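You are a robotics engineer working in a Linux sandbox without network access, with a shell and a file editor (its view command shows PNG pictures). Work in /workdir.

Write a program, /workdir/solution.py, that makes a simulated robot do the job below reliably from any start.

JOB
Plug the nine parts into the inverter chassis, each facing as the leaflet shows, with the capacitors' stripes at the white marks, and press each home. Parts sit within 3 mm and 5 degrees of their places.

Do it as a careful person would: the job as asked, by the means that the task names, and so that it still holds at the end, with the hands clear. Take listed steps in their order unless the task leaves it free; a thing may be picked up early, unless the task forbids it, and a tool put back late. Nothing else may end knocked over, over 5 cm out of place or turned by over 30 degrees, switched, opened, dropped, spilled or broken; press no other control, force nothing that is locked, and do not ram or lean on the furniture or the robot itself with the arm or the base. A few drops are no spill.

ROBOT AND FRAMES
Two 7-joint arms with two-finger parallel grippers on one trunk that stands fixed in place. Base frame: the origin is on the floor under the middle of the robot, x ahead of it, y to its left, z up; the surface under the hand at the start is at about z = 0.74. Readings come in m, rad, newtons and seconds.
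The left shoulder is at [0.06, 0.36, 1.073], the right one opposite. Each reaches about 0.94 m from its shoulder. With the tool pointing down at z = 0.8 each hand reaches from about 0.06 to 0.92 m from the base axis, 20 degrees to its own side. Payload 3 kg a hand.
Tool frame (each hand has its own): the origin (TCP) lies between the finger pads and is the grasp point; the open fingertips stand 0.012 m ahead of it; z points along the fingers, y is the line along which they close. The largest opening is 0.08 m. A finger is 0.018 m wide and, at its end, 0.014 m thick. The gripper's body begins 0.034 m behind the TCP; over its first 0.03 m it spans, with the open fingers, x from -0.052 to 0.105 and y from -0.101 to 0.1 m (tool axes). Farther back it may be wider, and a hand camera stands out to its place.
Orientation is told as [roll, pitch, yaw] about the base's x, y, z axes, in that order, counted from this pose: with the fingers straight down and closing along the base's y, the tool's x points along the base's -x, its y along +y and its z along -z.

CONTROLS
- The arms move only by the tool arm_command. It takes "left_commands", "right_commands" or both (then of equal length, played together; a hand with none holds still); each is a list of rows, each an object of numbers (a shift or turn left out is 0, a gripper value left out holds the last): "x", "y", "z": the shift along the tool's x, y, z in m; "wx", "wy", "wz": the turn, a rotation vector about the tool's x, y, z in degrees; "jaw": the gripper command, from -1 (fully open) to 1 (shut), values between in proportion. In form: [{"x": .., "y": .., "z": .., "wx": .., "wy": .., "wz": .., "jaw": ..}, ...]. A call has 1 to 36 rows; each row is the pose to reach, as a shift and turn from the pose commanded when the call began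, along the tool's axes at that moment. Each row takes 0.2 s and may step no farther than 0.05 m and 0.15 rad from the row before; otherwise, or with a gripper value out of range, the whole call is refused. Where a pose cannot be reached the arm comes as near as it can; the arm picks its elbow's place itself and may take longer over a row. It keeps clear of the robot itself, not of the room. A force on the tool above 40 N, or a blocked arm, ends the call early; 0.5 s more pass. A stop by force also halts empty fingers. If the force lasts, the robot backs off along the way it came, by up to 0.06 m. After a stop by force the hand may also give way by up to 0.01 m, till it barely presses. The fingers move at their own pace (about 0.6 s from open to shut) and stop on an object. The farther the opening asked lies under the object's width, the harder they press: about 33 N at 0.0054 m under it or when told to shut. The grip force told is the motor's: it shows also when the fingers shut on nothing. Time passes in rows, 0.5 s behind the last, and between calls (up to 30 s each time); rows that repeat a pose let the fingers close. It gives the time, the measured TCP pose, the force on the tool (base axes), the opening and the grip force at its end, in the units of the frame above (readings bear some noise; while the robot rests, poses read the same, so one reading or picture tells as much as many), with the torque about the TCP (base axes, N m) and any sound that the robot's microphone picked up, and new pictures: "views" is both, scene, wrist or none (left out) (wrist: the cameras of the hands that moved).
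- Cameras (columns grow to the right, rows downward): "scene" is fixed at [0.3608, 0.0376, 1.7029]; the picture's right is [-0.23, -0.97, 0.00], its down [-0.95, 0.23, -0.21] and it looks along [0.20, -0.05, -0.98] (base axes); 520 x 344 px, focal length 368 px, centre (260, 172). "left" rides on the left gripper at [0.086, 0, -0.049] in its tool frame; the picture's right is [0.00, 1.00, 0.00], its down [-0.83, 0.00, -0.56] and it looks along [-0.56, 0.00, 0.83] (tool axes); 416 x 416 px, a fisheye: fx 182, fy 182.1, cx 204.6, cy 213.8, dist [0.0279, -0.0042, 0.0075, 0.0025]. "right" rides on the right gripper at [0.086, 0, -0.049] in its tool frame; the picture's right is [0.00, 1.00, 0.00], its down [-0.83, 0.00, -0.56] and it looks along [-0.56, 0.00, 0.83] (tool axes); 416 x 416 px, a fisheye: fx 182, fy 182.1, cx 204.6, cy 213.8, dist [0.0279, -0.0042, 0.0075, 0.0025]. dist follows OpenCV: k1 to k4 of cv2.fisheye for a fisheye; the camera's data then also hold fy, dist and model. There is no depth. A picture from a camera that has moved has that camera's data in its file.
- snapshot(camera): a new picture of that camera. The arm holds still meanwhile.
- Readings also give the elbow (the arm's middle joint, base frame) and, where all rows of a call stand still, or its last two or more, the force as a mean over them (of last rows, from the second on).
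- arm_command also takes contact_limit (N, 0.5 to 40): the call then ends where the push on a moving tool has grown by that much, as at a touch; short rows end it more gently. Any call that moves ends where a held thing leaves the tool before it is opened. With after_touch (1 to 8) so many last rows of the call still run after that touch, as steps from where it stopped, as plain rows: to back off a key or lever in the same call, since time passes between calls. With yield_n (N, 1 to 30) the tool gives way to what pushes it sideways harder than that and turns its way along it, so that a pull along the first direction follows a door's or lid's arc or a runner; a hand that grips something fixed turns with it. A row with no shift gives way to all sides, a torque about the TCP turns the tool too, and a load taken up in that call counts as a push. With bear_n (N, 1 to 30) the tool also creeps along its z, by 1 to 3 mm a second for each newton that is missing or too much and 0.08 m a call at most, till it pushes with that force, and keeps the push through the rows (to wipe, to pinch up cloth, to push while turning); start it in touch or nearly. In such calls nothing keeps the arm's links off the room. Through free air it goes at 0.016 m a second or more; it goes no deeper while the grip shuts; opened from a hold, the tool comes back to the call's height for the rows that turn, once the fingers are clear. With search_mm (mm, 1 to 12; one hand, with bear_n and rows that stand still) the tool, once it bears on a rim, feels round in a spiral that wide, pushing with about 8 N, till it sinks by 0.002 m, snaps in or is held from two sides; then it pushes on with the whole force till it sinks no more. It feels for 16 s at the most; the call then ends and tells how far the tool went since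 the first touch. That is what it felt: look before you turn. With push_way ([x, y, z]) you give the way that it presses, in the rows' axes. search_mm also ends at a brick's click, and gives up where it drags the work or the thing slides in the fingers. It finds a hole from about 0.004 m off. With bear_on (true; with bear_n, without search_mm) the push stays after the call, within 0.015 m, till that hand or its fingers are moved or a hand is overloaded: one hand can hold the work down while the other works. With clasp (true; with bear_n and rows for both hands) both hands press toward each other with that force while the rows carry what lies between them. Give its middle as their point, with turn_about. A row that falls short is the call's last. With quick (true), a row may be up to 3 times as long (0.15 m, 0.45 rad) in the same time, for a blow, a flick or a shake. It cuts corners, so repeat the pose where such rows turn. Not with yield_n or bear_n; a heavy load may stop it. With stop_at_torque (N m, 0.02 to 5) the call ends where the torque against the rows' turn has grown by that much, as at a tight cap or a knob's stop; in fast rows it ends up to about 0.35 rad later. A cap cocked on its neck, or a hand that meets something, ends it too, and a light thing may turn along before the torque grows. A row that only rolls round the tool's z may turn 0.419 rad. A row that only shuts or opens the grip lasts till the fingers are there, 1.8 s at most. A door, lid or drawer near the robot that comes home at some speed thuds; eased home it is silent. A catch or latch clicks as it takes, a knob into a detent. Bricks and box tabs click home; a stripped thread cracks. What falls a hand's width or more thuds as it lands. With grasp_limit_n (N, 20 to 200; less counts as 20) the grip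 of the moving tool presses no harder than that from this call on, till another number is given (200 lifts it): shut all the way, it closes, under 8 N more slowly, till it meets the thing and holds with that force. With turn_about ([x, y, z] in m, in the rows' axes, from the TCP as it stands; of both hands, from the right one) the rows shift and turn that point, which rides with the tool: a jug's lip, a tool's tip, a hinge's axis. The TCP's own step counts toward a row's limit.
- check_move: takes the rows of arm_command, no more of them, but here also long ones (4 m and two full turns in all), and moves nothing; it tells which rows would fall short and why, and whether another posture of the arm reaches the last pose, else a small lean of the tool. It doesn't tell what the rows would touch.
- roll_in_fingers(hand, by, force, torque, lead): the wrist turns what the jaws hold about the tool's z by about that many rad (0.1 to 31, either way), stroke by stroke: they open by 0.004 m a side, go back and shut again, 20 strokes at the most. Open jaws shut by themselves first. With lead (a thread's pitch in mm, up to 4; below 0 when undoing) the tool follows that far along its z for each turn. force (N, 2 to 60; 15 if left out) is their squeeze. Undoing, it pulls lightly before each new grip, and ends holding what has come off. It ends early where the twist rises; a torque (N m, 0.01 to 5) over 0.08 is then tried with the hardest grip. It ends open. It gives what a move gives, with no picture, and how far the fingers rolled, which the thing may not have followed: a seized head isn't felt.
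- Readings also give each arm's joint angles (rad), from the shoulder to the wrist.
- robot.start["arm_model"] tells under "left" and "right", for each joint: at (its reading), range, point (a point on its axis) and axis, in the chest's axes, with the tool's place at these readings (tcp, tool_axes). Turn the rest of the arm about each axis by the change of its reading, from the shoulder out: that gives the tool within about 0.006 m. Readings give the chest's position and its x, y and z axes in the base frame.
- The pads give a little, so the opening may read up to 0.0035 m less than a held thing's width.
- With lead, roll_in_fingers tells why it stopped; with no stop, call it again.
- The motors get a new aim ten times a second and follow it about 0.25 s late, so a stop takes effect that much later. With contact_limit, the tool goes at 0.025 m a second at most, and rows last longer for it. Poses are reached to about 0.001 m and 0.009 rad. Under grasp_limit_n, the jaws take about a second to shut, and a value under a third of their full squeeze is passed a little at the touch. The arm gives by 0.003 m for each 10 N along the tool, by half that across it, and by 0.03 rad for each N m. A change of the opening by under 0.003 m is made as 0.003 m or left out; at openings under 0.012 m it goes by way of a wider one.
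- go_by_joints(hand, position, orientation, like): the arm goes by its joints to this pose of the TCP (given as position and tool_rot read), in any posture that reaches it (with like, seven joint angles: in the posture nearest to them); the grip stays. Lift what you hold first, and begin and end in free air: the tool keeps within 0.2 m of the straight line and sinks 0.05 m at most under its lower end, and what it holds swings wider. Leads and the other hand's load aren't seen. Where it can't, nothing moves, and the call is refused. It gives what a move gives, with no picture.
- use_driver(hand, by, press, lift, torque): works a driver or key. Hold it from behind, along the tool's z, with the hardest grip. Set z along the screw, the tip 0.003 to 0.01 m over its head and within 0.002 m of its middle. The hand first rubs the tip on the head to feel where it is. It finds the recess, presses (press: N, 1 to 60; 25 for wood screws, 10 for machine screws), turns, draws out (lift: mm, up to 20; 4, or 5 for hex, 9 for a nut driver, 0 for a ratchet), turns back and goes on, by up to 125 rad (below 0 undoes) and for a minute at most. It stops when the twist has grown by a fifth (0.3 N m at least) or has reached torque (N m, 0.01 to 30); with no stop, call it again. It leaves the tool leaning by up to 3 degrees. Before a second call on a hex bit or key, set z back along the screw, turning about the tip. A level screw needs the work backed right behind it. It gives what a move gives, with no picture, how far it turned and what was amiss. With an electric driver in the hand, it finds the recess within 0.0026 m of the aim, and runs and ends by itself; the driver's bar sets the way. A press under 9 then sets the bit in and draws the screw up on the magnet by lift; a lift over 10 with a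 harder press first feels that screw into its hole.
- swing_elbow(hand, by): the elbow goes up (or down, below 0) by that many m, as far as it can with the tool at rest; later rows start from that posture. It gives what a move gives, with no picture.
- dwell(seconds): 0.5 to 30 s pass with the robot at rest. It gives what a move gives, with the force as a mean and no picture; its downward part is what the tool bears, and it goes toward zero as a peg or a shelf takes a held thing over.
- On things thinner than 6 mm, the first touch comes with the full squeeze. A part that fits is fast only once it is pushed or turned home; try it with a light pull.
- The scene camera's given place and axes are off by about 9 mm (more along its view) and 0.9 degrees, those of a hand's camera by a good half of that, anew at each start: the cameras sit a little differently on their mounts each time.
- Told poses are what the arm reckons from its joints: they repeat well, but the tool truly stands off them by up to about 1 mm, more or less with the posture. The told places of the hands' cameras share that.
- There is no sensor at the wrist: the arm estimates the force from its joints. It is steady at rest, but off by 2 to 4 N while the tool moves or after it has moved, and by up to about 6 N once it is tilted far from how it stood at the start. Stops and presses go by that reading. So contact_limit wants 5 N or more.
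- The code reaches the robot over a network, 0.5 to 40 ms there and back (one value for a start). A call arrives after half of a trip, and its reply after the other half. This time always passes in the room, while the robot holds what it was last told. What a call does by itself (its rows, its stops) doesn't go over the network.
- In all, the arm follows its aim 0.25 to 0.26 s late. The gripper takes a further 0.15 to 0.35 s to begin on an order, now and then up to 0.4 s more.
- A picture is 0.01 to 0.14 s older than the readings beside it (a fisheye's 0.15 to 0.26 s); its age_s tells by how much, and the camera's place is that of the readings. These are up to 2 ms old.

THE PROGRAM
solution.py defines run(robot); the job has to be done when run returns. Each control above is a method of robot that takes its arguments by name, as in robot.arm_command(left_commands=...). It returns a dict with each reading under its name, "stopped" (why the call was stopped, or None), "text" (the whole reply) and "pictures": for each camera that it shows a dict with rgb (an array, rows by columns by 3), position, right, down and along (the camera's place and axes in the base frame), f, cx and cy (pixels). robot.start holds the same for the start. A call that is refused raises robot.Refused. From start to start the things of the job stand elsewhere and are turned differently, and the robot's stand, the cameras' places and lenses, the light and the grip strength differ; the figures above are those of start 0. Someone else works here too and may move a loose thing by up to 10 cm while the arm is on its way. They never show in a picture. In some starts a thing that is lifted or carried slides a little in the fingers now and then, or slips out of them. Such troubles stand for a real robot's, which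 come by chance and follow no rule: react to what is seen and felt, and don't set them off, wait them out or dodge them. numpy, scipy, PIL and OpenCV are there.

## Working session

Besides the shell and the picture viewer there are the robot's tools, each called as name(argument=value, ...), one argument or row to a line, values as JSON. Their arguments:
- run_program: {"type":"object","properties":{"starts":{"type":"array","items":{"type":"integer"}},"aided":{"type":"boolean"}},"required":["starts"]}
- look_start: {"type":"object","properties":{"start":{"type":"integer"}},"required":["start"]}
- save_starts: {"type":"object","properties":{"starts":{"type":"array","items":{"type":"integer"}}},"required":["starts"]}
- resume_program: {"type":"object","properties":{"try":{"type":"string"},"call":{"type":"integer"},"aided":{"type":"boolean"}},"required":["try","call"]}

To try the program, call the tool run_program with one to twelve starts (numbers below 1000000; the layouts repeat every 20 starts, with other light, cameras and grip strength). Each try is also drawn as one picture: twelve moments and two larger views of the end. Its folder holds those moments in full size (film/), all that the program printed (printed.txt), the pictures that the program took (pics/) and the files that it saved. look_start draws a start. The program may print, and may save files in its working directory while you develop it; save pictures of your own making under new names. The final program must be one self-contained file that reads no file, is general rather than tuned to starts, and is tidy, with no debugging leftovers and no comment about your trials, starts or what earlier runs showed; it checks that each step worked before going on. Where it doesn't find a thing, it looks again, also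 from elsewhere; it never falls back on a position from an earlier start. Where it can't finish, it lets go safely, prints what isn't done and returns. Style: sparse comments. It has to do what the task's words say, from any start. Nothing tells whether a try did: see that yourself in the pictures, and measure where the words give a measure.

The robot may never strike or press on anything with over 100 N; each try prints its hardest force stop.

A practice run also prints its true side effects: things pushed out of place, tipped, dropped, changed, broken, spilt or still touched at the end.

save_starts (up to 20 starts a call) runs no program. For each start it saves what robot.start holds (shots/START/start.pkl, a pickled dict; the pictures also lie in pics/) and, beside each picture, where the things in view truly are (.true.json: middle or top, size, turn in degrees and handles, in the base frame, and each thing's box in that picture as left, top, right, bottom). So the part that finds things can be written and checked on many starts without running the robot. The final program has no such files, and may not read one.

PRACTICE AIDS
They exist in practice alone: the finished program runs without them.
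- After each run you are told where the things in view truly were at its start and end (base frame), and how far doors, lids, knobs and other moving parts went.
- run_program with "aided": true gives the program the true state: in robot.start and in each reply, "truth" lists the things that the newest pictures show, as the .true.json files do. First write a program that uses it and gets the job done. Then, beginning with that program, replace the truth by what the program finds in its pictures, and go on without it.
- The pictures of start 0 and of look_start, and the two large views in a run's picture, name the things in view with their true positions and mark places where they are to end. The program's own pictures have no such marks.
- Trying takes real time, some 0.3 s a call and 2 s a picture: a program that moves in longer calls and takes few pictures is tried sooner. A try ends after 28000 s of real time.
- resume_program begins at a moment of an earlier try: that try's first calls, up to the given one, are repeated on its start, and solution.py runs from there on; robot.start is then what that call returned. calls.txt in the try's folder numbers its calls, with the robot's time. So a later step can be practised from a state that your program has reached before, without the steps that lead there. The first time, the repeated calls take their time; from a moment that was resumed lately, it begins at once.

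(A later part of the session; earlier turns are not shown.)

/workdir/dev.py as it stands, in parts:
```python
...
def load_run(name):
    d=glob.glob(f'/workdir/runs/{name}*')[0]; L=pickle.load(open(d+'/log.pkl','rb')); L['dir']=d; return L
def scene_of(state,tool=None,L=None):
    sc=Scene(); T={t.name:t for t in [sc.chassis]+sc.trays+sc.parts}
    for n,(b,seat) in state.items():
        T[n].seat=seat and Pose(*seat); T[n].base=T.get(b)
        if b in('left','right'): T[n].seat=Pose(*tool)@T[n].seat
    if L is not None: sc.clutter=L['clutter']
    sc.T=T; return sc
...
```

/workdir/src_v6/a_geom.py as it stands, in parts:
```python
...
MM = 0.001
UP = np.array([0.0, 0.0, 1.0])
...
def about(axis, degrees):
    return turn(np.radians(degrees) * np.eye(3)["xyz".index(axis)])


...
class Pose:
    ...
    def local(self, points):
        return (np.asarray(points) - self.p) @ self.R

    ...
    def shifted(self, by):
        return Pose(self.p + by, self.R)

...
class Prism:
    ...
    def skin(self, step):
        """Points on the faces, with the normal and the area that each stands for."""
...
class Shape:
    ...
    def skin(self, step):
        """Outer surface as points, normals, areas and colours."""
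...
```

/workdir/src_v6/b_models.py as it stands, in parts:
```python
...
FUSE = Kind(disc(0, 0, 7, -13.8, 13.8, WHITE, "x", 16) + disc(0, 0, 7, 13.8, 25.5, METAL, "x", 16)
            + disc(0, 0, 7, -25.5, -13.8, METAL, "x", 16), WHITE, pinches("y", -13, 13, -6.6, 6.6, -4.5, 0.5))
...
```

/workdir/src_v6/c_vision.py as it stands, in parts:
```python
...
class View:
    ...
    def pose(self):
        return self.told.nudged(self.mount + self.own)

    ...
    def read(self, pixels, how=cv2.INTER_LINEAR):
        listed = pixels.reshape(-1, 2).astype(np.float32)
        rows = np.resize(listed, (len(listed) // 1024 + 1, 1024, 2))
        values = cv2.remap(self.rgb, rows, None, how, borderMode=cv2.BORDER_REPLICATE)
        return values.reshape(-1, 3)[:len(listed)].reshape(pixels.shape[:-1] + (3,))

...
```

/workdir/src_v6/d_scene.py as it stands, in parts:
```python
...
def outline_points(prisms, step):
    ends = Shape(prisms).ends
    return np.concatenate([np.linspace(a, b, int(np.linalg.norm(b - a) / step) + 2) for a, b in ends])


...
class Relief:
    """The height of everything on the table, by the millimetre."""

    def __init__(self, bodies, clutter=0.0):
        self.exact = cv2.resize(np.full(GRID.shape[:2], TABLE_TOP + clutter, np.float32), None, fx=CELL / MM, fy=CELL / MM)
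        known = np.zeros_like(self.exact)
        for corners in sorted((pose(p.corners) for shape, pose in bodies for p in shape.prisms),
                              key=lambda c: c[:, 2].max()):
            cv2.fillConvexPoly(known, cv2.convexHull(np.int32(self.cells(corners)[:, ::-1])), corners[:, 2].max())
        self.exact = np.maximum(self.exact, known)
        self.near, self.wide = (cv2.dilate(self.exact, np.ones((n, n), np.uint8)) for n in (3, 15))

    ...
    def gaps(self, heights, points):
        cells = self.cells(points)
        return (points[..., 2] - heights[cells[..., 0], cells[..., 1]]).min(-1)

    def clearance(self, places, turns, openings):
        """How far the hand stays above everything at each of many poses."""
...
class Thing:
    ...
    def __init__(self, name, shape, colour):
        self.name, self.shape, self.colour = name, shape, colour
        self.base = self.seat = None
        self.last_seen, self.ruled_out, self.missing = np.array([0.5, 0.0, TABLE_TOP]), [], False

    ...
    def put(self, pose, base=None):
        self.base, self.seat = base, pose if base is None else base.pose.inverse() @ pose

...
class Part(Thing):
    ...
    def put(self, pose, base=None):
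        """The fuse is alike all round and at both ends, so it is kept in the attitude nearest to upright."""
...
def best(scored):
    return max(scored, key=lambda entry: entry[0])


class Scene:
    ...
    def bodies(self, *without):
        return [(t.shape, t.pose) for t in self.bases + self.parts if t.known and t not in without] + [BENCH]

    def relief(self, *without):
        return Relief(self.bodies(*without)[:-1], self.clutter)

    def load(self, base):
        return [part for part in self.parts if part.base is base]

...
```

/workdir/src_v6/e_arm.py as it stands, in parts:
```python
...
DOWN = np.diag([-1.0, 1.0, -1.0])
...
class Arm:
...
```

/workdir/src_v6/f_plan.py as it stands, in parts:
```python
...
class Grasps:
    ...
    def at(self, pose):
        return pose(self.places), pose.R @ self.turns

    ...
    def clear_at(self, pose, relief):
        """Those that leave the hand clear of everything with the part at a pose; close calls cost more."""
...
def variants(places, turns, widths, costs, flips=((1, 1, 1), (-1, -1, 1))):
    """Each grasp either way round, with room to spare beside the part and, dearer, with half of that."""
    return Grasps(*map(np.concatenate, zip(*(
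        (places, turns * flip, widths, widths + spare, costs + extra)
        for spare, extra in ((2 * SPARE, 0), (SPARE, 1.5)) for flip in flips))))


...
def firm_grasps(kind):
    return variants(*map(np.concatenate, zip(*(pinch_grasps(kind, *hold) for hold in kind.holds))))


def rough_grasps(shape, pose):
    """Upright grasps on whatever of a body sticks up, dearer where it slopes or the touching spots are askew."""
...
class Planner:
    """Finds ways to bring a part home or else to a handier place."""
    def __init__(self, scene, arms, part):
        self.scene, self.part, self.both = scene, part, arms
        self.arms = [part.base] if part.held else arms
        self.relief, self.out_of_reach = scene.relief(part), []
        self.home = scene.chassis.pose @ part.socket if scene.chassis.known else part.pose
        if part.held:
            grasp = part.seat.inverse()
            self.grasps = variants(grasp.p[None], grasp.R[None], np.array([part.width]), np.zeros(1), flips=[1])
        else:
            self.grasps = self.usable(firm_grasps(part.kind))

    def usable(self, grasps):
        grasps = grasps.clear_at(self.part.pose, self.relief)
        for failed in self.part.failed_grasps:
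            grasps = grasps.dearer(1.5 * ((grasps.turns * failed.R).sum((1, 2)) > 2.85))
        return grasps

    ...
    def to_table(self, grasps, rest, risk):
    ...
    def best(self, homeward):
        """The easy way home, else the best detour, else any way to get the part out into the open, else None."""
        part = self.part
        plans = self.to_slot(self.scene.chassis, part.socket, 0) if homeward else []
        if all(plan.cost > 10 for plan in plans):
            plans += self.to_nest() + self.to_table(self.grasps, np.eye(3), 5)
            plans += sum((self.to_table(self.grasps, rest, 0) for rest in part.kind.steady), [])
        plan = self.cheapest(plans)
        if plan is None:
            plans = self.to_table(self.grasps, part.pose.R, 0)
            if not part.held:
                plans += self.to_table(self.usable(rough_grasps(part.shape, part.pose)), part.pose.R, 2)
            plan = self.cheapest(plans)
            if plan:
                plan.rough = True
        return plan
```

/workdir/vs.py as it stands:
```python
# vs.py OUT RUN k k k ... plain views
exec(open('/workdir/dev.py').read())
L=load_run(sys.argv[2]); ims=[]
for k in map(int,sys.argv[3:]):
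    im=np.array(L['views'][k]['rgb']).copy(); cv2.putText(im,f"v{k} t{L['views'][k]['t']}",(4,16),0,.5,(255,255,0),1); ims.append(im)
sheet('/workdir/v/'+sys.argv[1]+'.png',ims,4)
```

run_program(
  starts=[118,119,112,113,115,117],
)

```text
start 118: the program ran to its end; ended at 664 s after 277 calls; force stops 1, the hardest at 40 N; side effects: none; picture: runs/026_start118/film.png
truly, at the start (base frame, m): inverter chassis middle [0.513, -0.009, 0.768], turned 178.0 degrees; link capacitor middle [0.645, 0.272, 0.772], turned -88.0 degrees; link capacitor middle [0.648, 0.196, 0.772], turned -88.0 degrees; green terminal block middle [0.477, 0.267, 0.754], turned -149.0 degrees; cartridge fuse middle [0.551, 0.201, 0.76], turned -88.0 degrees; yellow relay middle [0.646, -0.219, 0.767], turned -95.0 degrees; orange terminal block middle [0.639, -0.299, 0.761], turned -95.0 degrees; driver card middle [0.586, -0.214, 0.77], turned -95.0 degrees; driver card middle [0.579, -0.293, 0.77], turned -95.0 degrees; control module middle [0.505, -0.301, 0.757], turned -127.0 degrees; module tray middle [0.583, -0.254, 0.747], turned -95.0 degrees; capacitor tray middle [0.597, 0.232, 0.749], turned -88.0 degrees; yellow banana plug middle [0.772, -0.266, 0.751], turned -90.0 degrees; yellow banana plug middle [0.772, -0.306, 0.751], turned -90.0 degrees; blue banana plug middle [0.772, -0.342, 0.751], turned -90.0 degrees; blue banana plug middle [0.772, -0.382, 0.751], turned -90.0 degrees
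truly, at the end (base frame, m): inverter chassis middle [0.513, -0.009, 0.768], turned 178.0 degrees; link capacitor middle [0.535, -0.056, 0.806], turned 178.0 degrees; link capacitor middle [0.593, -0.058, 0.806], turned 178.0 degrees; green terminal block middle [0.603, 0.039, 0.795], turned 178.0 degrees; cartridge fuse middle [0.585, -0.006, 0.792], turned 178.0 degrees; yellow relay middle [0.477, -0.056, 0.802], turned 178.0 degrees; orange terminal block middle [0.423, -0.054, 0.795], turned 178.0 degrees; driver card middle [0.505, -0.007, 0.805], turned 178.0 degrees; driver card middle [0.439, -0.004, 0.805], turned 177.0 degrees; control module middle [0.523, 0.04, 0.793], turned 178.0 degrees; grey t-shirt middle [0.709, 0.61, 0.769], its own corners (two of the hem, then the upper outer ends) [[0.613, 0.736, 0.745], [0.607, 0.532, 0.742], [0.684, 0.693, 0.759], [0.788, 0.661, 0.769]], the middle of its top edge [0.805, 0.686, 0.742], 21% lying open; module tray middle [0.584, -0.254, 0.747], turned -95.0 degrees; capacitor tray middle [0.597, 0.232, 0.749], turned -88.0 degrees
fuse: sabotage
fuse: sabotage
control module: sabotage
All nine parts are home.

start 119: the program ran to its end; ended at 608 s after 261 calls; force stops 0; side effects: none; picture: runs/026_start119/film.png
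truly, at the start (base frame, m): inverter chassis middle [0.605, 0.137, 0.768], turned -69.0 degrees; link capacitor middle [0.74, 0.418, 0.772], turned -90.0 degrees; link capacitor middle [0.74, 0.342, 0.772], turned -90.0 degrees; green terminal block middle [0.587, 0.481, 0.754], turned 10.0 degrees; cartridge fuse middle [0.644, 0.35, 0.76], turned -90.0 degrees; yellow relay middle [0.75, -0.06, 0.767], turned -90.0 degrees; orange terminal block middle [0.75, -0.14, 0.761], turned -90.0 degrees; driver card middle [0.689, -0.06, 0.77], turned -90.0 degrees; driver card middle [0.689, -0.14, 0.77], turned -90.0 degrees; control module middle [0.633, -0.161, 0.757], turned -131.0 degrees; module tray middle [0.69, -0.1, 0.747], turned -90.0 degrees; capacitor tray middle [0.69, 0.38, 0.749], turned -90.0 degrees; yellow banana plug middle [0.872, -0.116, 0.751], turned -90.0 degrees; yellow banana plug middle [0.872, -0.156, 0.751], turned -90.0 degrees; blue banana plug middle [0.872, -0.192, 0.751], turned -90.0 degrees; blue banana plug middle [0.872, -0.232, 0.751], turned -90.0 degrees
truly, at the end (base frame, m): inverter chassis middle [0.604, 0.136, 0.768], turned -69.0 degrees; link capacitor middle [0.639, 0.175, 0.806], turned -71.0 degrees; link capacitor middle [0.619, 0.229, 0.806], turned -71.0 degrees; green terminal block middle [0.525, 0.2, 0.795], turned -69.0 degrees; cartridge fuse middle [0.573, 0.202, 0.792], turned -69.0 degrees; yellow relay middle [0.661, 0.121, 0.802], turned -69.0 degrees; orange terminal block middle [0.68, 0.071, 0.795], turned -70.0 degrees; driver card middle [0.605, 0.128, 0.804], turned -69.0 degrees; driver card middle [0.627, 0.066, 0.805], turned -70.0 degrees; control module middle [0.555, 0.126, 0.793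], turned -69.0 degrees; capacitor tray middle [0.69, 0.38, 0.749], turned -90.0 degrees
fuse: sabotage
fuse: sabotage
fuse: the fuse isn't where it was
control module: sabotage
All nine parts are home.

start 112: the program ran to its end; ended at 700 s after 293 calls; force stops 0; side effects: none; picture: runs/026_start112/film.png
truly, at the start (base frame, m): inverter chassis middle [0.488, 0.118, 0.768], turned -18.0 degrees; link capacitor middle [0.631, 0.419, 0.772], turned -88.0 degrees; link capacitor middle [0.633, 0.343, 0.772], turned -88.0 degrees; green terminal block middle [0.573, 0.502, 0.754], turned -150.0 degrees; cartridge fuse middle [0.537, 0.348, 0.76], turned -88.0 degrees; yellow relay middle [0.636, -0.064, 0.767], turned -91.0 degrees; orange terminal block middle [0.634, -0.144, 0.761], turned -91.0 degrees; driver card middle [0.576, -0.063, 0.77], turned -91.0 degrees; driver card middle [0.574, -0.143, 0.77], turned -91.0 degrees; control module middle [0.498, -0.15, 0.757], turned 59.0 degrees; capacitor tray middle [0.582, 0.379, 0.749], turned -88.0 degrees; module tray middle [0.575, -0.103, 0.747], turned -91.0 degrees; yellow banana plug middle [0.772, -0.116, 0.751], turned -90.0 degrees; green banana plug middle [0.772, 0.396, 0.751], turned -90.0 degrees; green banana plug middle [0.772, 0.436, 0.751], turned -90.0 degrees; yellow banana plug middle [0.772, -0.156, 0.751], turned -90.0 degrees
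truly, at the end (base frame, m): inverter chassis middle [0.486, 0.118, 0.768], turned -18.0 degrees; link capacitor middle [0.478, 0.169, 0.806], turned -20.0 degrees; link capacitor middle [0.423, 0.187, 0.806], turned -18.0 degrees; green terminal block middle [0.387, 0.096, 0.795], turned -18.0 degrees; cartridge fuse middle [0.416, 0.135, 0.792], turned 162.0 degrees; yellow relay middle [0.534, 0.153, 0.802], turned -18.0 degrees; orange terminal block middle [0.585, 0.136, 0.795], turned -18.0 degrees; driver card middle [0.494, 0.113, 0.805], turned -18.0 degrees; driver card middle [0.556, 0.092, 0.805], turned -18.0 degrees; control module middle [0.463, 0.073, 0.793], turned -18.0 degrees; capacitor tray middle [0.581, 0.379, 0.749], turned -88.0 degrees
fuse: sabotage
fuse: sabotage
fuse: the fuse isn't where it was
control module: sabotage
control module: it holds fast in its socket, but may not sit as it should
All nine parts are home.

start 113: the program ran to its end; ended at 494 s after 198 calls; force stops 0; side effects: none; picture: runs/026_start113/film.png
truly, at the start (base frame, m): inverter chassis middle [0.599, 0.025, 0.768], turned 24.0 degrees; link capacitor middle [0.64, 0.318, 0.772], turned -90.0 degrees; link capacitor middle [0.64, 0.242, 0.772], turned -90.0 degrees; green terminal block middle [0.593, 0.407, 0.754], turned 128.0 degrees; cartridge fuse middle [0.544, 0.25, 0.76], turned -90.0 degrees; yellow relay middle [0.65, -0.16, 0.767], turned -90.0 degrees; orange terminal block middle [0.65, -0.24, 0.761], turned -90.0 degrees; driver card middle [0.589, -0.16, 0.77], turned -90.0 degrees; driver card middle [0.589, -0.24, 0.77], turned -90.0 degrees; control module middle [0.54, -0.14, 0.757], turned -112.0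 degrees; capacitor tray middle [0.59, 0.28, 0.749], turned -90.0 degrees; module tray middle [0.59, -0.2, 0.747], turned -90.0 degrees; blue banana plug middle [0.772, -0.292, 0.751], turned -90.0 degrees; blue banana plug middle [0.772, -0.332, 0.751], turned -90.0 degrees; yellow banana plug middle [0.772, -0.256, 0.751], turned -90.0 degrees; white banana plug middle [0.772, -0.368, 0.751], turned -90.0 degrees
truly, at the end (base frame, m): inverter chassis middle [0.599, 0.025, 0.768], turned 24.0 degrees; link capacitor middle [0.64, 0.318, 0.772], turned -90.0 degrees; link capacitor middle [0.64, 0.242, 0.772], turned -90.0 degrees; green terminal block middle [0.593, 0.407, 0.754], turned 128.0 degrees; cartridge fuse middle [0.54, 0.016, 0.787], turned 21.0 degrees; yellow relay middle [0.65, -0.16, 0.767], turned -90.0 degrees; orange terminal block middle [0.65, -0.24, 0.761], turned -90.0 degrees; driver card middle [0.589, -0.16, 0.77], turned -90.0 degrees; driver card middle [0.589, -0.24, 0.77], turned -90.0 degrees; control module middle [0.54, -0.14, 0.757], turned -112.0 degrees; module tray middle [0.59, -0.2, 0.747], turned -90.0 degrees; capacitor tray middle [0.59, 0.28, 0.749], turned -90.0 degrees; inverter leaflet middle [0.878, 0.045, 0.873], turned -90.0 degrees; yellow banana plug middle [0.772, -0.216, 0.751], turned -90.0 degrees; yellow banana plug middle [0.772, -0.256, 0.751], turned -90.0 degrees; green banana plug middle [0.772, 0.296, 0.751], turned -90.0 degrees
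fuse: sabotage
fuse: sabotage
fuse: there is no way to take it and bring it on
fuse: there is no way to take it and bring it on
fuse: there is no way to take it and bring it on
fuse: there is no way to take it and bring it on
fuse: there is no way to take it and bring it on
fuse: there is no way to take it and bring it on
fuse: there is no way to take it and bring it on
gave up

start 115: the program ran to its end; ended at 596 s after 251 calls; force stops 0; side effects: none; picture: runs/026_start115/film.png
truly, at the start (base frame, m): inverter chassis middle [0.589, 0.058, 0.768], turned -89.0 degrees; link capacitor middle [0.64, 0.318, 0.772], turned -90.0 degrees; link capacitor middle [0.64, 0.242, 0.772], turned -90.0 degrees; green terminal block middle [0.607, 0.402, 0.754], turned -13.0 degrees; cartridge fuse middle [0.544, 0.25, 0.76], turned -90.0 degrees; yellow relay middle [0.656, -0.168, 0.767], turned -95.0 degrees; orange terminal block middle [0.65, -0.248, 0.761], turned -95.0 degrees; driver card middle [0.596, -0.163, 0.77], turned -95.0 degrees; driver card middle [0.59, -0.243, 0.77], turned -95.0 degrees; control module middle [0.522, -0.246, 0.756], turned -67.0 degrees; capacitor tray middle [0.59, 0.28, 0.749], turned -90.0 degrees; green banana plug middle [0.772, 0.296, 0.751], turned -90.0 degrees; green banana plug middle [0.772, 0.336, 0.751], turned -90.0 degrees; black banana plug middle [0.772, 0.372, 0.751], turned -90.0 degrees; black banana plug middle [0.772, 0.412, 0.751], turned -90.0 degrees; module tray middle [0.593, -0.203, 0.747], turned -95.0 degrees
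truly, at the end (base frame, m): inverter chassis middle [0.588, 0.057, 0.768], turned -88.0 degrees; link capacitor middle [0.633, 0.082, 0.806], turned -90.0 degrees; link capacitor middle [0.631, 0.14, 0.806], turned -90.0 degrees; green terminal block middle [0.533, 0.143, 0.795], turned -89.0 degrees; cartridge fuse middle [0.58, 0.128, 0.792], turned -88.0 degrees; yellow relay middle [0.637, 0.024, 0.802], turned -88.0 degrees; orange terminal block middle [0.638, -0.03, 0.795], turned -88.0 degrees; driver card middle [0.585, 0.048, 0.805], turned -89.0 degrees; driver card middle [0.587, -0.017, 0.805], turned -89.0 degrees; control module middle [0.537, 0.063, 0.793], turned -88.0 degrees; capacitor tray middle [0.588, 0.28, 0.749], turned -90.0 degrees; grey t-shirt middle [0.709, 0.66, 0.769], its own corners (two of the hem, then the upper outer ends) [[0.613, 0.786, 0.745], [0.607, 0.582, 0.742], [0.683, 0.744, 0.759], [0.788, 0.711, 0.769]], the middle of its top edge [0.805, 0.736, 0.742], 21% lying open
fuse: sabotage
fuse: sabotage
control module: sabotage
All nine parts are home.

start 117: the program ran to its end; ended at 594 s after 251 calls; force stops 0; side effects: none; picture: runs/026_start117/film.png
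truly, at the start (base frame, m): inverter chassis middle [0.607, 0.086, 0.768], turned 176.0 degrees; link capacitor middle [0.64, 0.318, 0.772], turned -90.0 degrees; link capacitor middle [0.64, 0.242, 0.772], turned -90.0 degrees; green terminal block middle [0.592, 0.214, 0.759], turned -40.0 degrees; cartridge fuse middle [0.544, 0.25, 0.76], turned -90.0 degrees; yellow relay middle [0.642, -0.164, 0.767], turned -98.0 degrees; orange terminal block middle [0.631, -0.243, 0.761], turned -98.0 degrees; driver card middle [0.582, -0.156, 0.77], turned -98.0 degrees; driver card middle [0.571, -0.235, 0.77], turned -98.0 degrees; control module middle [0.532, -0.232, 0.756], turned -119.0 degrees; capacitor tray middle [0.59, 0.28, 0.749], turned -90.0 degrees; module tray middle [0.577, -0.195, 0.747], turned -98.0 degrees; green banana plug middle [0.772, 0.296, 0.751], turned -90.0 degrees; green banana plug middle [0.772, 0.336, 0.751], turned -90.0 degrees; black banana plug middle [0.772, 0.372, 0.751], turned -90.0 degrees; black banana plug middle [0.772, 0.412, 0.751], turned -90.0 degrees
truly, at the end (base frame, m): inverter chassis middle [0.607, 0.086, 0.768], turned 176.0 degrees; link capacitor middle [0.627, 0.038, 0.806], turned 176.0 degrees; link capacitor middle [0.685, 0.034, 0.806], turned 176.0 degrees; green terminal block middle [0.698, 0.131, 0.795], turned 176.0 degrees; cartridge fuse middle [0.679, 0.086, 0.792], turned 176.0 degrees; yellow relay middle [0.569, 0.04, 0.801], turned 175.0 degrees; orange terminal block middle [0.515, 0.044, 0.795], turned 176.0 degrees; driver card middle [0.598, 0.089, 0.805], turned 176.0 degrees; driver card middle [0.533, 0.094, 0.805], turned 176.0 degrees; control module middle [0.618, 0.135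, 0.793], turned 176.0 degrees; capacitor tray middle [0.59, 0.28, 0.749], turned -90.0 degrees; grey t-shirt middle [0.709, 0.66, 0.769], its own corners (two of the hem, then the upper outer ends) [[0.613, 0.786, 0.745], [0.607, 0.582, 0.742], [0.684, 0.743, 0.759], [0.788, 0.711, 0.769]], the middle of its top edge [0.805, 0.736, 0.742], 21% lying open
fuse: sabotage
fuse: sabotage
control module: sabotage
All nine parts are home.
```

```bash
cd /workdir; python3 brief.py 026_start113 026_start118 026_start112 026_start119| cut -c1-220 | head -90; grep -n "40 N" runs/026_start118/*.txt | cut -c1-300; grep -l BUG runs/026*/notes.txt
```

```text
== 026_start113 v73 end None
v20 found green terminal block [0.5938, 0.4069, 0.7549] 126.94 0.30
v23 found control module [0.5403, -0.1402, 0.758] -112.12 0.34
v24 EVENT sabotage fuse 0.78 [0.537, 0.0447, 0.8237]
v24 TROUBLE fuse sabotage 
v24 EVENT dropped fuse [0.5355, -0.01, 0.8203]
v30 found fuse [0.5379, 0.0355, 0.8021] 3.99 0.14
v31 EVENT sabotage fuse 0.00 [0.537, 0.0309, 0.8232]
v31 TROUBLE fuse sabotage 
v31 EVENT dropped fuse [0.5351, -0.01, 0.8215]
v37 found fuse [0.5406, 0.0161, 0.7877] 20.61 0.17
v37 TROUBLE fuse there is no way to take it and bring it on 
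v43 found fuse [0.5407, 0.0161, 0.7877] 20.01 0.30
v43 TROUBLE fuse there is no way to take it and bring it on 
v49 found fuse [0.5405, 0.016, 0.7874] 20.24 0.49
v49 TROUBLE fuse there is no way to take it and bring it on 
v55 found fuse [0.5406, 0.0162, 0.7876] 20.34 0.48
v55 TROUBLE fuse there is no way to take it and bring it on 
v61 found fuse [0.5406, 0.016, 0.7877] 20.11 0.55
v61 TROUBLE fuse there is no way to take it and bring it on 
v67 found fuse [0.5404, 0.0162, 0.7873] 20.11 0.53
v67 TROUBLE fuse there is no way to take it and bring it on 
v73 found fuse [0.5406, 0.0163, 0.7873] 19.90 0.26
v73 TROUBLE fuse there is no way to take it and bring it on 
v73 EVENT giving up fuse
== 026_start118 v80 end None
v20 found green terminal block [0.4767, 0.2664, 0.7548] -148.95 1.12
v23 found control module [0.5047, -0.3011, 0.7577] -127.41 0.48
v24 EVENT sabotage fuse 0.04 [0.5529, 0.1907, 0.8211]
v24 TROUBLE fuse sabotage 
v24 EVENT dropped fuse [0.5629, 0.1342, 0.8202]
v30 found fuse [0.5492, 0.2043, 0.7631] -79.93 5.33
v31 track capacitor tray 0.48 1.00 [-0.5 0.6 0.8 | -0.13 0.01 0.11] 
v31 EVENT sabotage fuse 0.84 [0.5796, 0.0226, 0.8204]
v31 TROUBLE fuse sabotage 
v31 EVENT dropped fuse [0.584, -0.0057, 0.8203]
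v37 found fuse [0.5792, 0.0213, 0.7879] -175.00 0.50
v37 plan fuse left 12.26 [0.0003, 0.0, 0.0115] 5.50 4.91 13.20 23.20 chassis [0.5854, -0.0056, 0.792] [0.0, -0.0, 1.0] 
v39 held fuse 0.67 [-1.7 0.0 -1.4 | 0.01 -5.89 0.05] 0.66 [-0.7 0.1 -0.9 | 0.01 -1.70 0.09] [0.66, 0.51, 0.36, 0.43, 0.23, 0.67]
v40 plug fuse True [-2.5 -0.2 -0.4 | 0.26 0.87 -0.07]
v46 held orange terminal block 0.72 [-1.3 0.0 3.7 | -0.04 1.95 0.08] 0.55 [2.0 -0.0 0.3 | -0.10 -3.79 0.05] [0.55, 0.7, 0.72, 0.42, -0.04, 0.67]
v48 EVENT sabotage control module 0.00 [0.5062, -0.2955, 0.8271]
v48 TROUBLE control module sabotage 
v48 EVENT dropped control module [0.5082, -0.2361, 0.8275]
v54 found control module [0.5087, -0.3025, 0.7565] -120.03 42.35
v54 plan control module right 7.72 [0.0, -0.0133, 0.0207] 17.35 24.98 56.00 66.00 chassis [0.523, 0.0402, 0.7819] [0.0, -0.0, 1.0] 
v56 press 30 428.00 None [0.4, 2.0, 1.8] stopped in row 6 (right hand): the force on the tool passed its limit at 40 N (the readings are from after the stop); the commanded pose is no
v56 plug control module False [0.9 -4.6 -5.2 | 3.09 0.23 0.50]
v57 held control module 0.44 [-4.6 0.1 -0.9 | 0.06 35.47 0.11] 0.16 [0.1 0.7 -0.1 | 0.15 -0.21 0.02] [160.0 190.0 170.0 | 9.17 25.21 -15.47]
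v59 track control module 0.72 0.81 [-0.1 -0.2 0.1 | 5.93 0.18 0.15] 
v60 press 30 478.60 None [6.4, -1.4, 3.2] None
v63 held first driver card 0.72 [-0.5 0.0 5.7 | 0.29 -0.99 -0.30] 0.53 [-1.2 -0.0 -0.1 | 0.22 1.17 0.16] [0.53, 0.46, 0.71, 0.72, 0.16, 0.72]
== 026_start112 v88 end None
v20 found green terminal block [0.5724, 0.5024, 0.7544] -151.06 0.36
v23 found control module [0.4985, -0.1499, 0.7576] 58.92 0.22
v24 EVENT sabotage fuse 0.52 [0.4722, 0.2329, 0.8208]
v24 TROUBLE fuse sabotage 
v24 EVENT dropped fuse [0.4438, 0.1816, 0.8215]
v30 found fuse [0.4711, 0.2276, 0.7474] -47.62 1.18
v30 plan fuse left 13.79 [0.0002, 0.0, 0.0094] 0.00 0.00 51.59 61.59 None [0.386, 0.582, 0.7474] [0.0, 0.0, 1.0] ROUGH
v31 EVENT sabotage fuse 0.45 [0.439, 0.3927, 0.7724]
v31 TROUBLE fuse sabotage 
v31 EVENT dropped fuse [0.4279, 0.4506, 0.7725]
v37 found fuse [0.4376, 0.3995, 0.7476] -19.86 0.64
v38 track fuse 0.35 0.63 [0.7 -0.1 0.0 | -0.01 1.33 -1.12] 
v38 TROUBLE fuse the fuse isn't where it was 
v44 found fuse [0.4376, 0.3995, 0.7476] 159.28 0.58
v46 held fuse 0.36 [-0.2 0.7 -0.3 | -0.02 0.67 0.11] 0.36 [-0.2 0.7 -0.3 | -0.02 0.67 0.11] [0.36, 0.28, 0.1, 0.17, 0.04, 0.08]
v54 EVENT sabotage control module 0.00 [0.4974, -0.1447, 0.8201]
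v54 TROUBLE control module sabotage 
v54 EVENT dropped control module [0.4886, -0.0866, 0.8198]
v60 found control module [0.4997, -0.1405, 0.7564] -30.14 43.02
v60 plan control module left 7.45 [0.0, -0.0057, 0.0225] 8.02 34.98 56.00 66.00 chassis [0.4651, 0.0734, 0.7816] [0.0, -0.0, 1.0] 
v62 press 30 462.30 None [-0.2, -0.6, -0.2] stopped in row 6 (left hand): it sank and bears again, or is held from two sides; the commanded pose is now the measured one
v62 plug control module False [-1.0 -1.2 0.9 | 0.81 -0.55 -0.47]
v62 TROUBLE control module it holds fast in its socket, but may not sit as it should 
v68 found control module [0.4625, 0.0719, 0.7957] -18.45 6.90
v72 held first driver card 0.69 [1.7 0.1 3.2 | -0.24 -1.15 0.07] 0.60 [-0.3 0.2 0.2 | -0.21 0.55 -0.02] [0.6, 0.69, 0.69, 0.56, 0.11, 0.56]
== 026_start119 v77 end None
v20 found green terminal block [0.5876, 0.4812, 0.7545] 10.52 0.71
v23 found control module [0.6327, -0.1611, 0.7579] -131.27 0.27
v24 EVENT sabotage fuse 0.83 [0.5836, 0.2243, 0.8229]
v24 TROUBLE fuse sabotage 
v24 EVENT dropped fuse [0.5732, 0.2018, 0.8205]
v30 found fuse [0.5903, 0.2238, 0.787] -65.74 0.74
v30 plan fuse left 11.75 [0.0001, -0.0, 0.0092] 0.00 0.00 51.91 61.91 None [0.462, 0.342, 0.7472] [0.0, -0.0, 1.0] ROUGH
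v31 EVENT sabotage fuse 0.39 [0.5407, 0.2705, 0.8204]
v31 TROUBLE fuse sabotage 
v31 EVENT dropped fuse [0.4981, 0.3091, 0.8204]
v37 track fuse 0.59 0.85 [0.0 0.0 -0.1 | -0.12 -0.29 -0.17] 
runs/026_start118/notes.txt:131:  68.1 v56 press 30 428.00 None [0.4, 2.0, 1.8] stopped in row 6 (right hand): the force on the tool passed its limit at 40 N (the readings are from after the stop); the commanded pose is now the measured one
```

```bash
cd /workdir && cat stuck.py; cat > t21.py <<'EOF'
exec(open('/workdir/dev.py').read())
L=load_run('026_start113')
for k in (38,44,50,56):
    c=L['views'][k+0]; 
    for j in range(k-2,k+3):
        st=L['views'][j]['state']
        if st['fuse'][0]=='chassis': break
    else: print('none',k); continue
    sc=scene_of(st,c['tool'],L); p=sc.T['fuse']; print(j,p.seat.p*1000,p.seat.yaw)
EOF
OMP_NUM_THREADS=1 python3 t21.py; python3 vs.py f 026_start113 35 36 37 38
```

```text
# stuck.py OUT RUN:part ... closest view of the part where it lay at the end (or at view k)
exec(open('/workdir/dev.py').read())
ims=[]
for a in sys.argv[2:]:
    r,name,*kk=a.split(':'); L=load_run(r); st=L['views'][int(kk[0])]['state'] if kk else L['state']; sc=scene_of(st,(np.zeros(3),np.eye(3)),L); name=[n for n in sc.T if name in n][0]; t=sc.T[name]
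    ks=[k for k,c in enumerate(L['views']) if c['state'][name][1] is not None and c['state'][name][0] not in('left','right') and scene_of(c['state'],c['tool']).T[name].known and np.linalg.norm(scene_of(c['state'],c['tool']).T[name].centre-t.centre)<0.008 and (not kk or k<=int(kk[0])+3)]
    k=min(ks,key=lambda k:np.linalg.norm(L["views"][k]["position"]-t.centre)+max(0,.8-unit(t.centre-L["views"][k]["position"])@L["views"][k]["along"])); v=view_of(L,k)
    print(a,k,'centre',t.centre.round(3),'base',getattr(t.base,'name',None),'axes z',t.pose.R[2].round(2),'n',len(firm_grasps(t.kind).clear_at(t.pose,sc.relief(t))))
    im=overlay(v,t.shape,t.pose,sc.bodies(t),400,2.6); cv2.putText(im,a[4:],(4,16),0,.5,(255,255,0),1); ims.append(im)
sheet('/workdir/v/'+sys.argv[1]+'.png',ims,4)
38 [-57.69945514  15.26905344   6.68842868] -2.8491563571791523
44 [-57.06339118  15.60218654   7.26985803] -3.33380285825244
50 [-57.32252171  15.68950542   7.06812581] -3.0975950931622735
56 [-57.20167825  15.6468593    7.26666106] -3.0267533223006162
```

View /workdir/v/f.png

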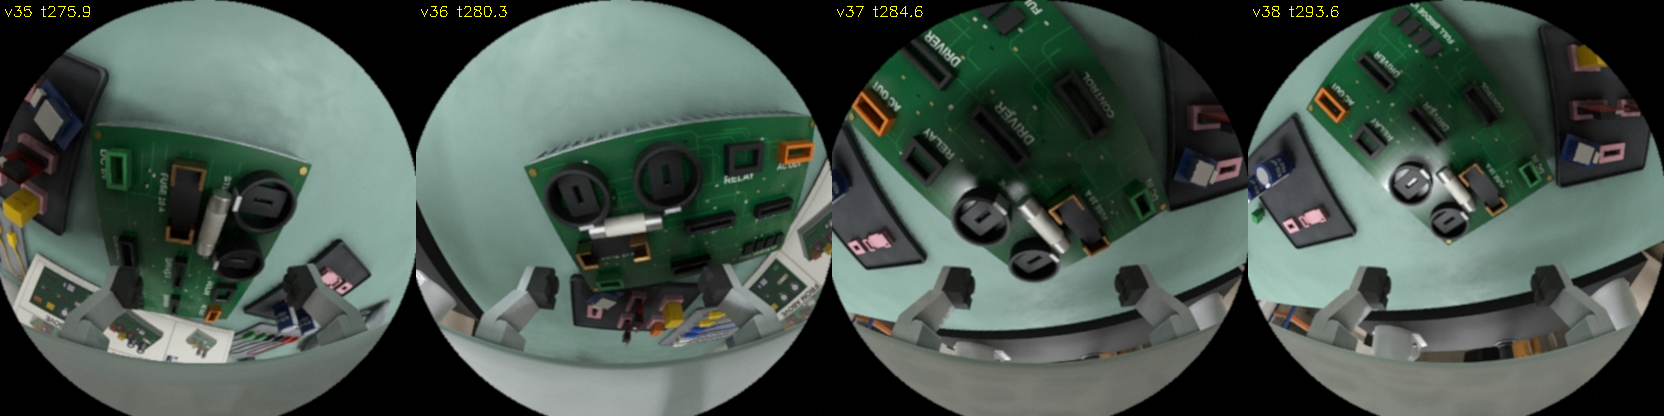

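```bash
cd /workdir && cat > t22.py <<'EOF'
exec(open('/workdir/dev.py').read())
def rough2(shape, pose, dyaw=10, dx=4, base=0):
    points, found = pose(np.r_[shape.skin(2 * MM)[0], outline_points(shape.prisms, MM)]), []
    centre = pose(shape.centre)
    for yaw, x in itertools.product(range(0, 180, dyaw), range(-24, 25, dx)):
        R = about("z", yaw+base) @ DOWN
        q = (points - centre) @ R / MM - (x, 0, 0)
        for depth in range(4, 21, 2):
            tip = q[:, 2].min() + depth
            held, near = (q[(abs(q[:, 0]) < 9 + extra) & (q[:, 2] < tip + extra)] for extra in (-1, 1.5))
            if len(held) > 20 and np.ptp(held[:, 1]) > 6:
                a, b = held[held[:, 1] < held[:, 1].min() + 0.7].mean(0), held[held[:, 1] > held[:, 1].max() - 0.7].mean(0)
                width = np.ptp(near[:, 1])
                slope, skew = (width - np.ptp(held[:, 1])) / 5, np.linalg.norm((b - a)[::2]) / width
                place = centre + R @ (x, near[:, 1].min() + width / 2, tip - 12) * MM
                cost = 20 * slope ** 2 + 40 * skew ** 2 + abs(x) / 6 + 16 / depth
                found.append((pose.local(place), pose.R.T @ R, width * MM, cost))
    return variants(*map(np.array, zip(*found)))
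L=load_run('026_start113'); c=L['views'][44]
sc=scene_of(c['state'],c['tool'],L); p=sc.T['fuse']; rel=sc.relief(p)
for a in ((10,4,0),(10,2,p.pose.yaw),(5,2,0),(5,1,0)):
    t=time.time(); g=rough2(p.shape,p.pose,*a); pl,tu=g.at(p.pose); gaps=rel.clearance(pl,tu,g.openings)
    ex=Relief(sc.bodies(p)[:-1],sc.clutter); ex.near=ex.exact; g2=ex.clearance(pl,tu,g.openings)
    print(a,len(g),'max gap',gaps.max().round(4),(gaps>1.2*MM).sum(),'exact',g2.max().round(4),(g2>1.2*MM).sum(),round(time.time()-t,1))
    for gg in (gaps,g2):
        ok=np.flatnonzero(gg>1.2*MM)
        for i in ok[np.argsort(g.costs[ok])[:2]]: print('   ',g.places[i].round(4),g.turns[i][:,1].round(2),g.widths[i].round(4),g.costs[i].round(1))
EOF
OMP_NUM_THREADS=1 python3 t22.py
```

```text
(10, 4, 0) 7600 max gap 0.0002 0 exact 0.0102 12 0.8
    [-0.0014 -0.0079  0.007 ] [-0.98  0.17 -0.01] 0.0526 4.4
    [-0.0014 -0.0079  0.007 ] [ 0.98 -0.17  0.01] 0.0526 4.4
(10, 2, np.float64(20.012288140123644)) 14880 max gap 0.0022 4 exact 0.0102 24 1.4
    [ 0.0128 -0.0102  0.0151] [-0.94 -0.34 -0.  ] 0.0345 135.9
    [ 0.0128 -0.0102  0.0151] [0.94 0.34 0.  ] 0.0345 135.9
    [-0.0014 -0.0079  0.007 ] [-0.98  0.17 -0.01] 0.0526 4.4
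    [-0.0014 -0.0079  0.007 ] [ 0.98 -0.17  0.01] 0.0526 4.4
(5, 2, 0) 29824 max gap 0.0022 8 exact 0.0102 42 2.7
    [ 0.0128 -0.0102  0.0151] [-0.94 -0.34 -0.  ] 0.0345 135.9
    [ 0.0128 -0.0102  0.0151] [0.94 0.34 0.  ] 0.0345 135.9
    [-0.0006 -0.006   0.011 ] [-1.    0.09 -0.01] 0.052 3.1
    [-0.0006 -0.006   0.011 ] [ 1.   -0.09  0.01] 0.052 3.1
(5, 1, 0) 58784 max gap 0.0022 14 exact 0.0102 94 5.3
    [ 0.0128 -0.0102  0.0151] [-0.94 -0.34 -0.  ] 0.0345 135.9
    [ 0.0128 -0.0102  0.0151] [0.94 0.34 0.  ] 0.0345 135.9
    [-0.0006 -0.006   0.011 ] [-1.    0.09 -0.01] 0.052 3.1
    [-0.0006 -0.006   0.011 ] [ 1.   -0.09  0.01] 0.052 3.1
```

```bash
cd /workdir && python3 - <<'EOF'
p='src/d_scene.py'; s=open(p).read()
s=s.replace('''    def __init__(self, bodies, clutter=0.0):''','''    def __init__(self, bodies, clutter=0.0, margin=1):''')
s=s.replace('''np.ones((n, n), np.uint8)) for n in (3, 15))''','''np.ones((n, n), np.uint8)) for n in (2 * margin + 1, 15))''')
s=s.replace('''    def relief(self, *without):
        return Relief(self.bodies(*without)[:-1], self.clutter)''','''    def relief(self, *without, margin=1):
        return Relief(self.bodies(*without)[:-1], self.clutter, margin)''')
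open(p,'w').write(s)
p='src/f_plan.py'; s=open(p).read()
s=s.replace('''self.usable(firm_grasps(part.kind))''','''self.usable(firm_grasps(part.kind), self.relief)''')
s=s.replace('''    def usable(self, grasps):
        grasps = grasps.clear_at(self.part.pose, self.relief)''','''    def usable(self, grasps, relief):
        grasps = grasps.clear_at(self.part.pose, relief)''')
s=s.replace('''                plans += self.to_table(self.usable(rough_grasps(part.shape, part.pose)), part.pose.R, 2)
''','''                rough = rough_grasps(part.shape, part.pose)
                for relief, risk in ((self.relief, 2), (self.scene.relief(part, margin=0), 14)):
                    plans += self.to_table(self.usable(rough, relief), part.pose.R, risk)
''')
open(p,'w').write(s)
EOF
cat > t23.py <<'EOF'
exec(open('/workdir/dev.py').read())
L=load_run('026_start113'); c=L['views'][44]
start=pickle.load(open(glob.glob('shots/*/start.pkl')[0],'rb'))
class Rb: pass
rb=Rb(); rb.start=start; arms=[Arm(rb,'left'),Arm(rb,'right')]
sc=scene_of(c['state'],c['tool'],L); p=sc.T['fuse']
pl=Planner(sc,arms,p).best(True); print('113',pl and (pl.cost,pl.rough,pl.width,pl.opening),flush=True)
dice=np.random.default_rng(int(sys.argv[1]))
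for i in map(int,sys.argv[2:]):
    sc=scene_of(c['state'],c['tool'],L)
    for q in sc.parts: q.base,q.seat=q.holder,q.nest
    for q in sc.parts[:i]: q.base,q.seat=sc.chassis,q.socket
    p=sc.parts[i]; rel=sc.relief(p); pts=p.shape.skin(3*MM)[0]; res=collections.Counter(); n=0
    while n<14:
        rest=p.kind.rests[dice.integers(len(p.kind.rests))]
        if p.kind is FUSE and abs(rest[2,0])>.5: continue
        R=about('z',dice.uniform(0,360))@rest
        pose=Pose(sc.chassis.pose((dice.uniform(-.1,.1),dice.uniform(-.065,.065),0.05))-R@p.shape.centre,R)
        pose=pose.shifted(-rel.gaps(rel.exact,pose(pts))*UP)
        if abs(pose(pts)[:,2].min()-sc.chassis.pose.p[2])>0.001: continue
        n+=1; p.put(pose,sc.chassis); pl=Planner(sc,arms,p).best(True)
        kind='none' if pl is None else 'firm' if not pl.rough else 'rough'
        if kind=='rough':
            t=p.pose@pl.grasp
            if rel.clearance(t.p[None],t.R[None],pl.opening[None])[0]<1.2*MM: kind='tight'
        res[kind]+=1
    print(p.name,dict(res),flush=True)
EOF
(OMP_NUM_THREADS=1 timeout 560 python3 t23.py 0 0 2 4 6 > o1.txt 2>&1 &) ; OMP_NUM_THREADS=1 timeout 560 python3 t23.py 1 1 3 5 7 > o2.txt 2>&1; sleep 5; cat o1.txt o2.txt
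```

```text
113 (np.float64(26.871415271360842), True, np.float64(0.05262388394659985), np.float64(0.05762388394659985))
fuse {'firm': 4, 'rough': 10}
orange terminal block {'firm': 14}
first driver card {'firm': 14}
relay {'firm': 14}
113 (np.float64(26.871415271360842), True, np.float64(0.05262388394659985), np.float64(0.05762388394659985))
green terminal block {'firm': 13, 'rough': 1}
control module {'firm': 14}
second driver card {'firm': 14}
first capacitor {'firm': 13, 'rough': 1}
```

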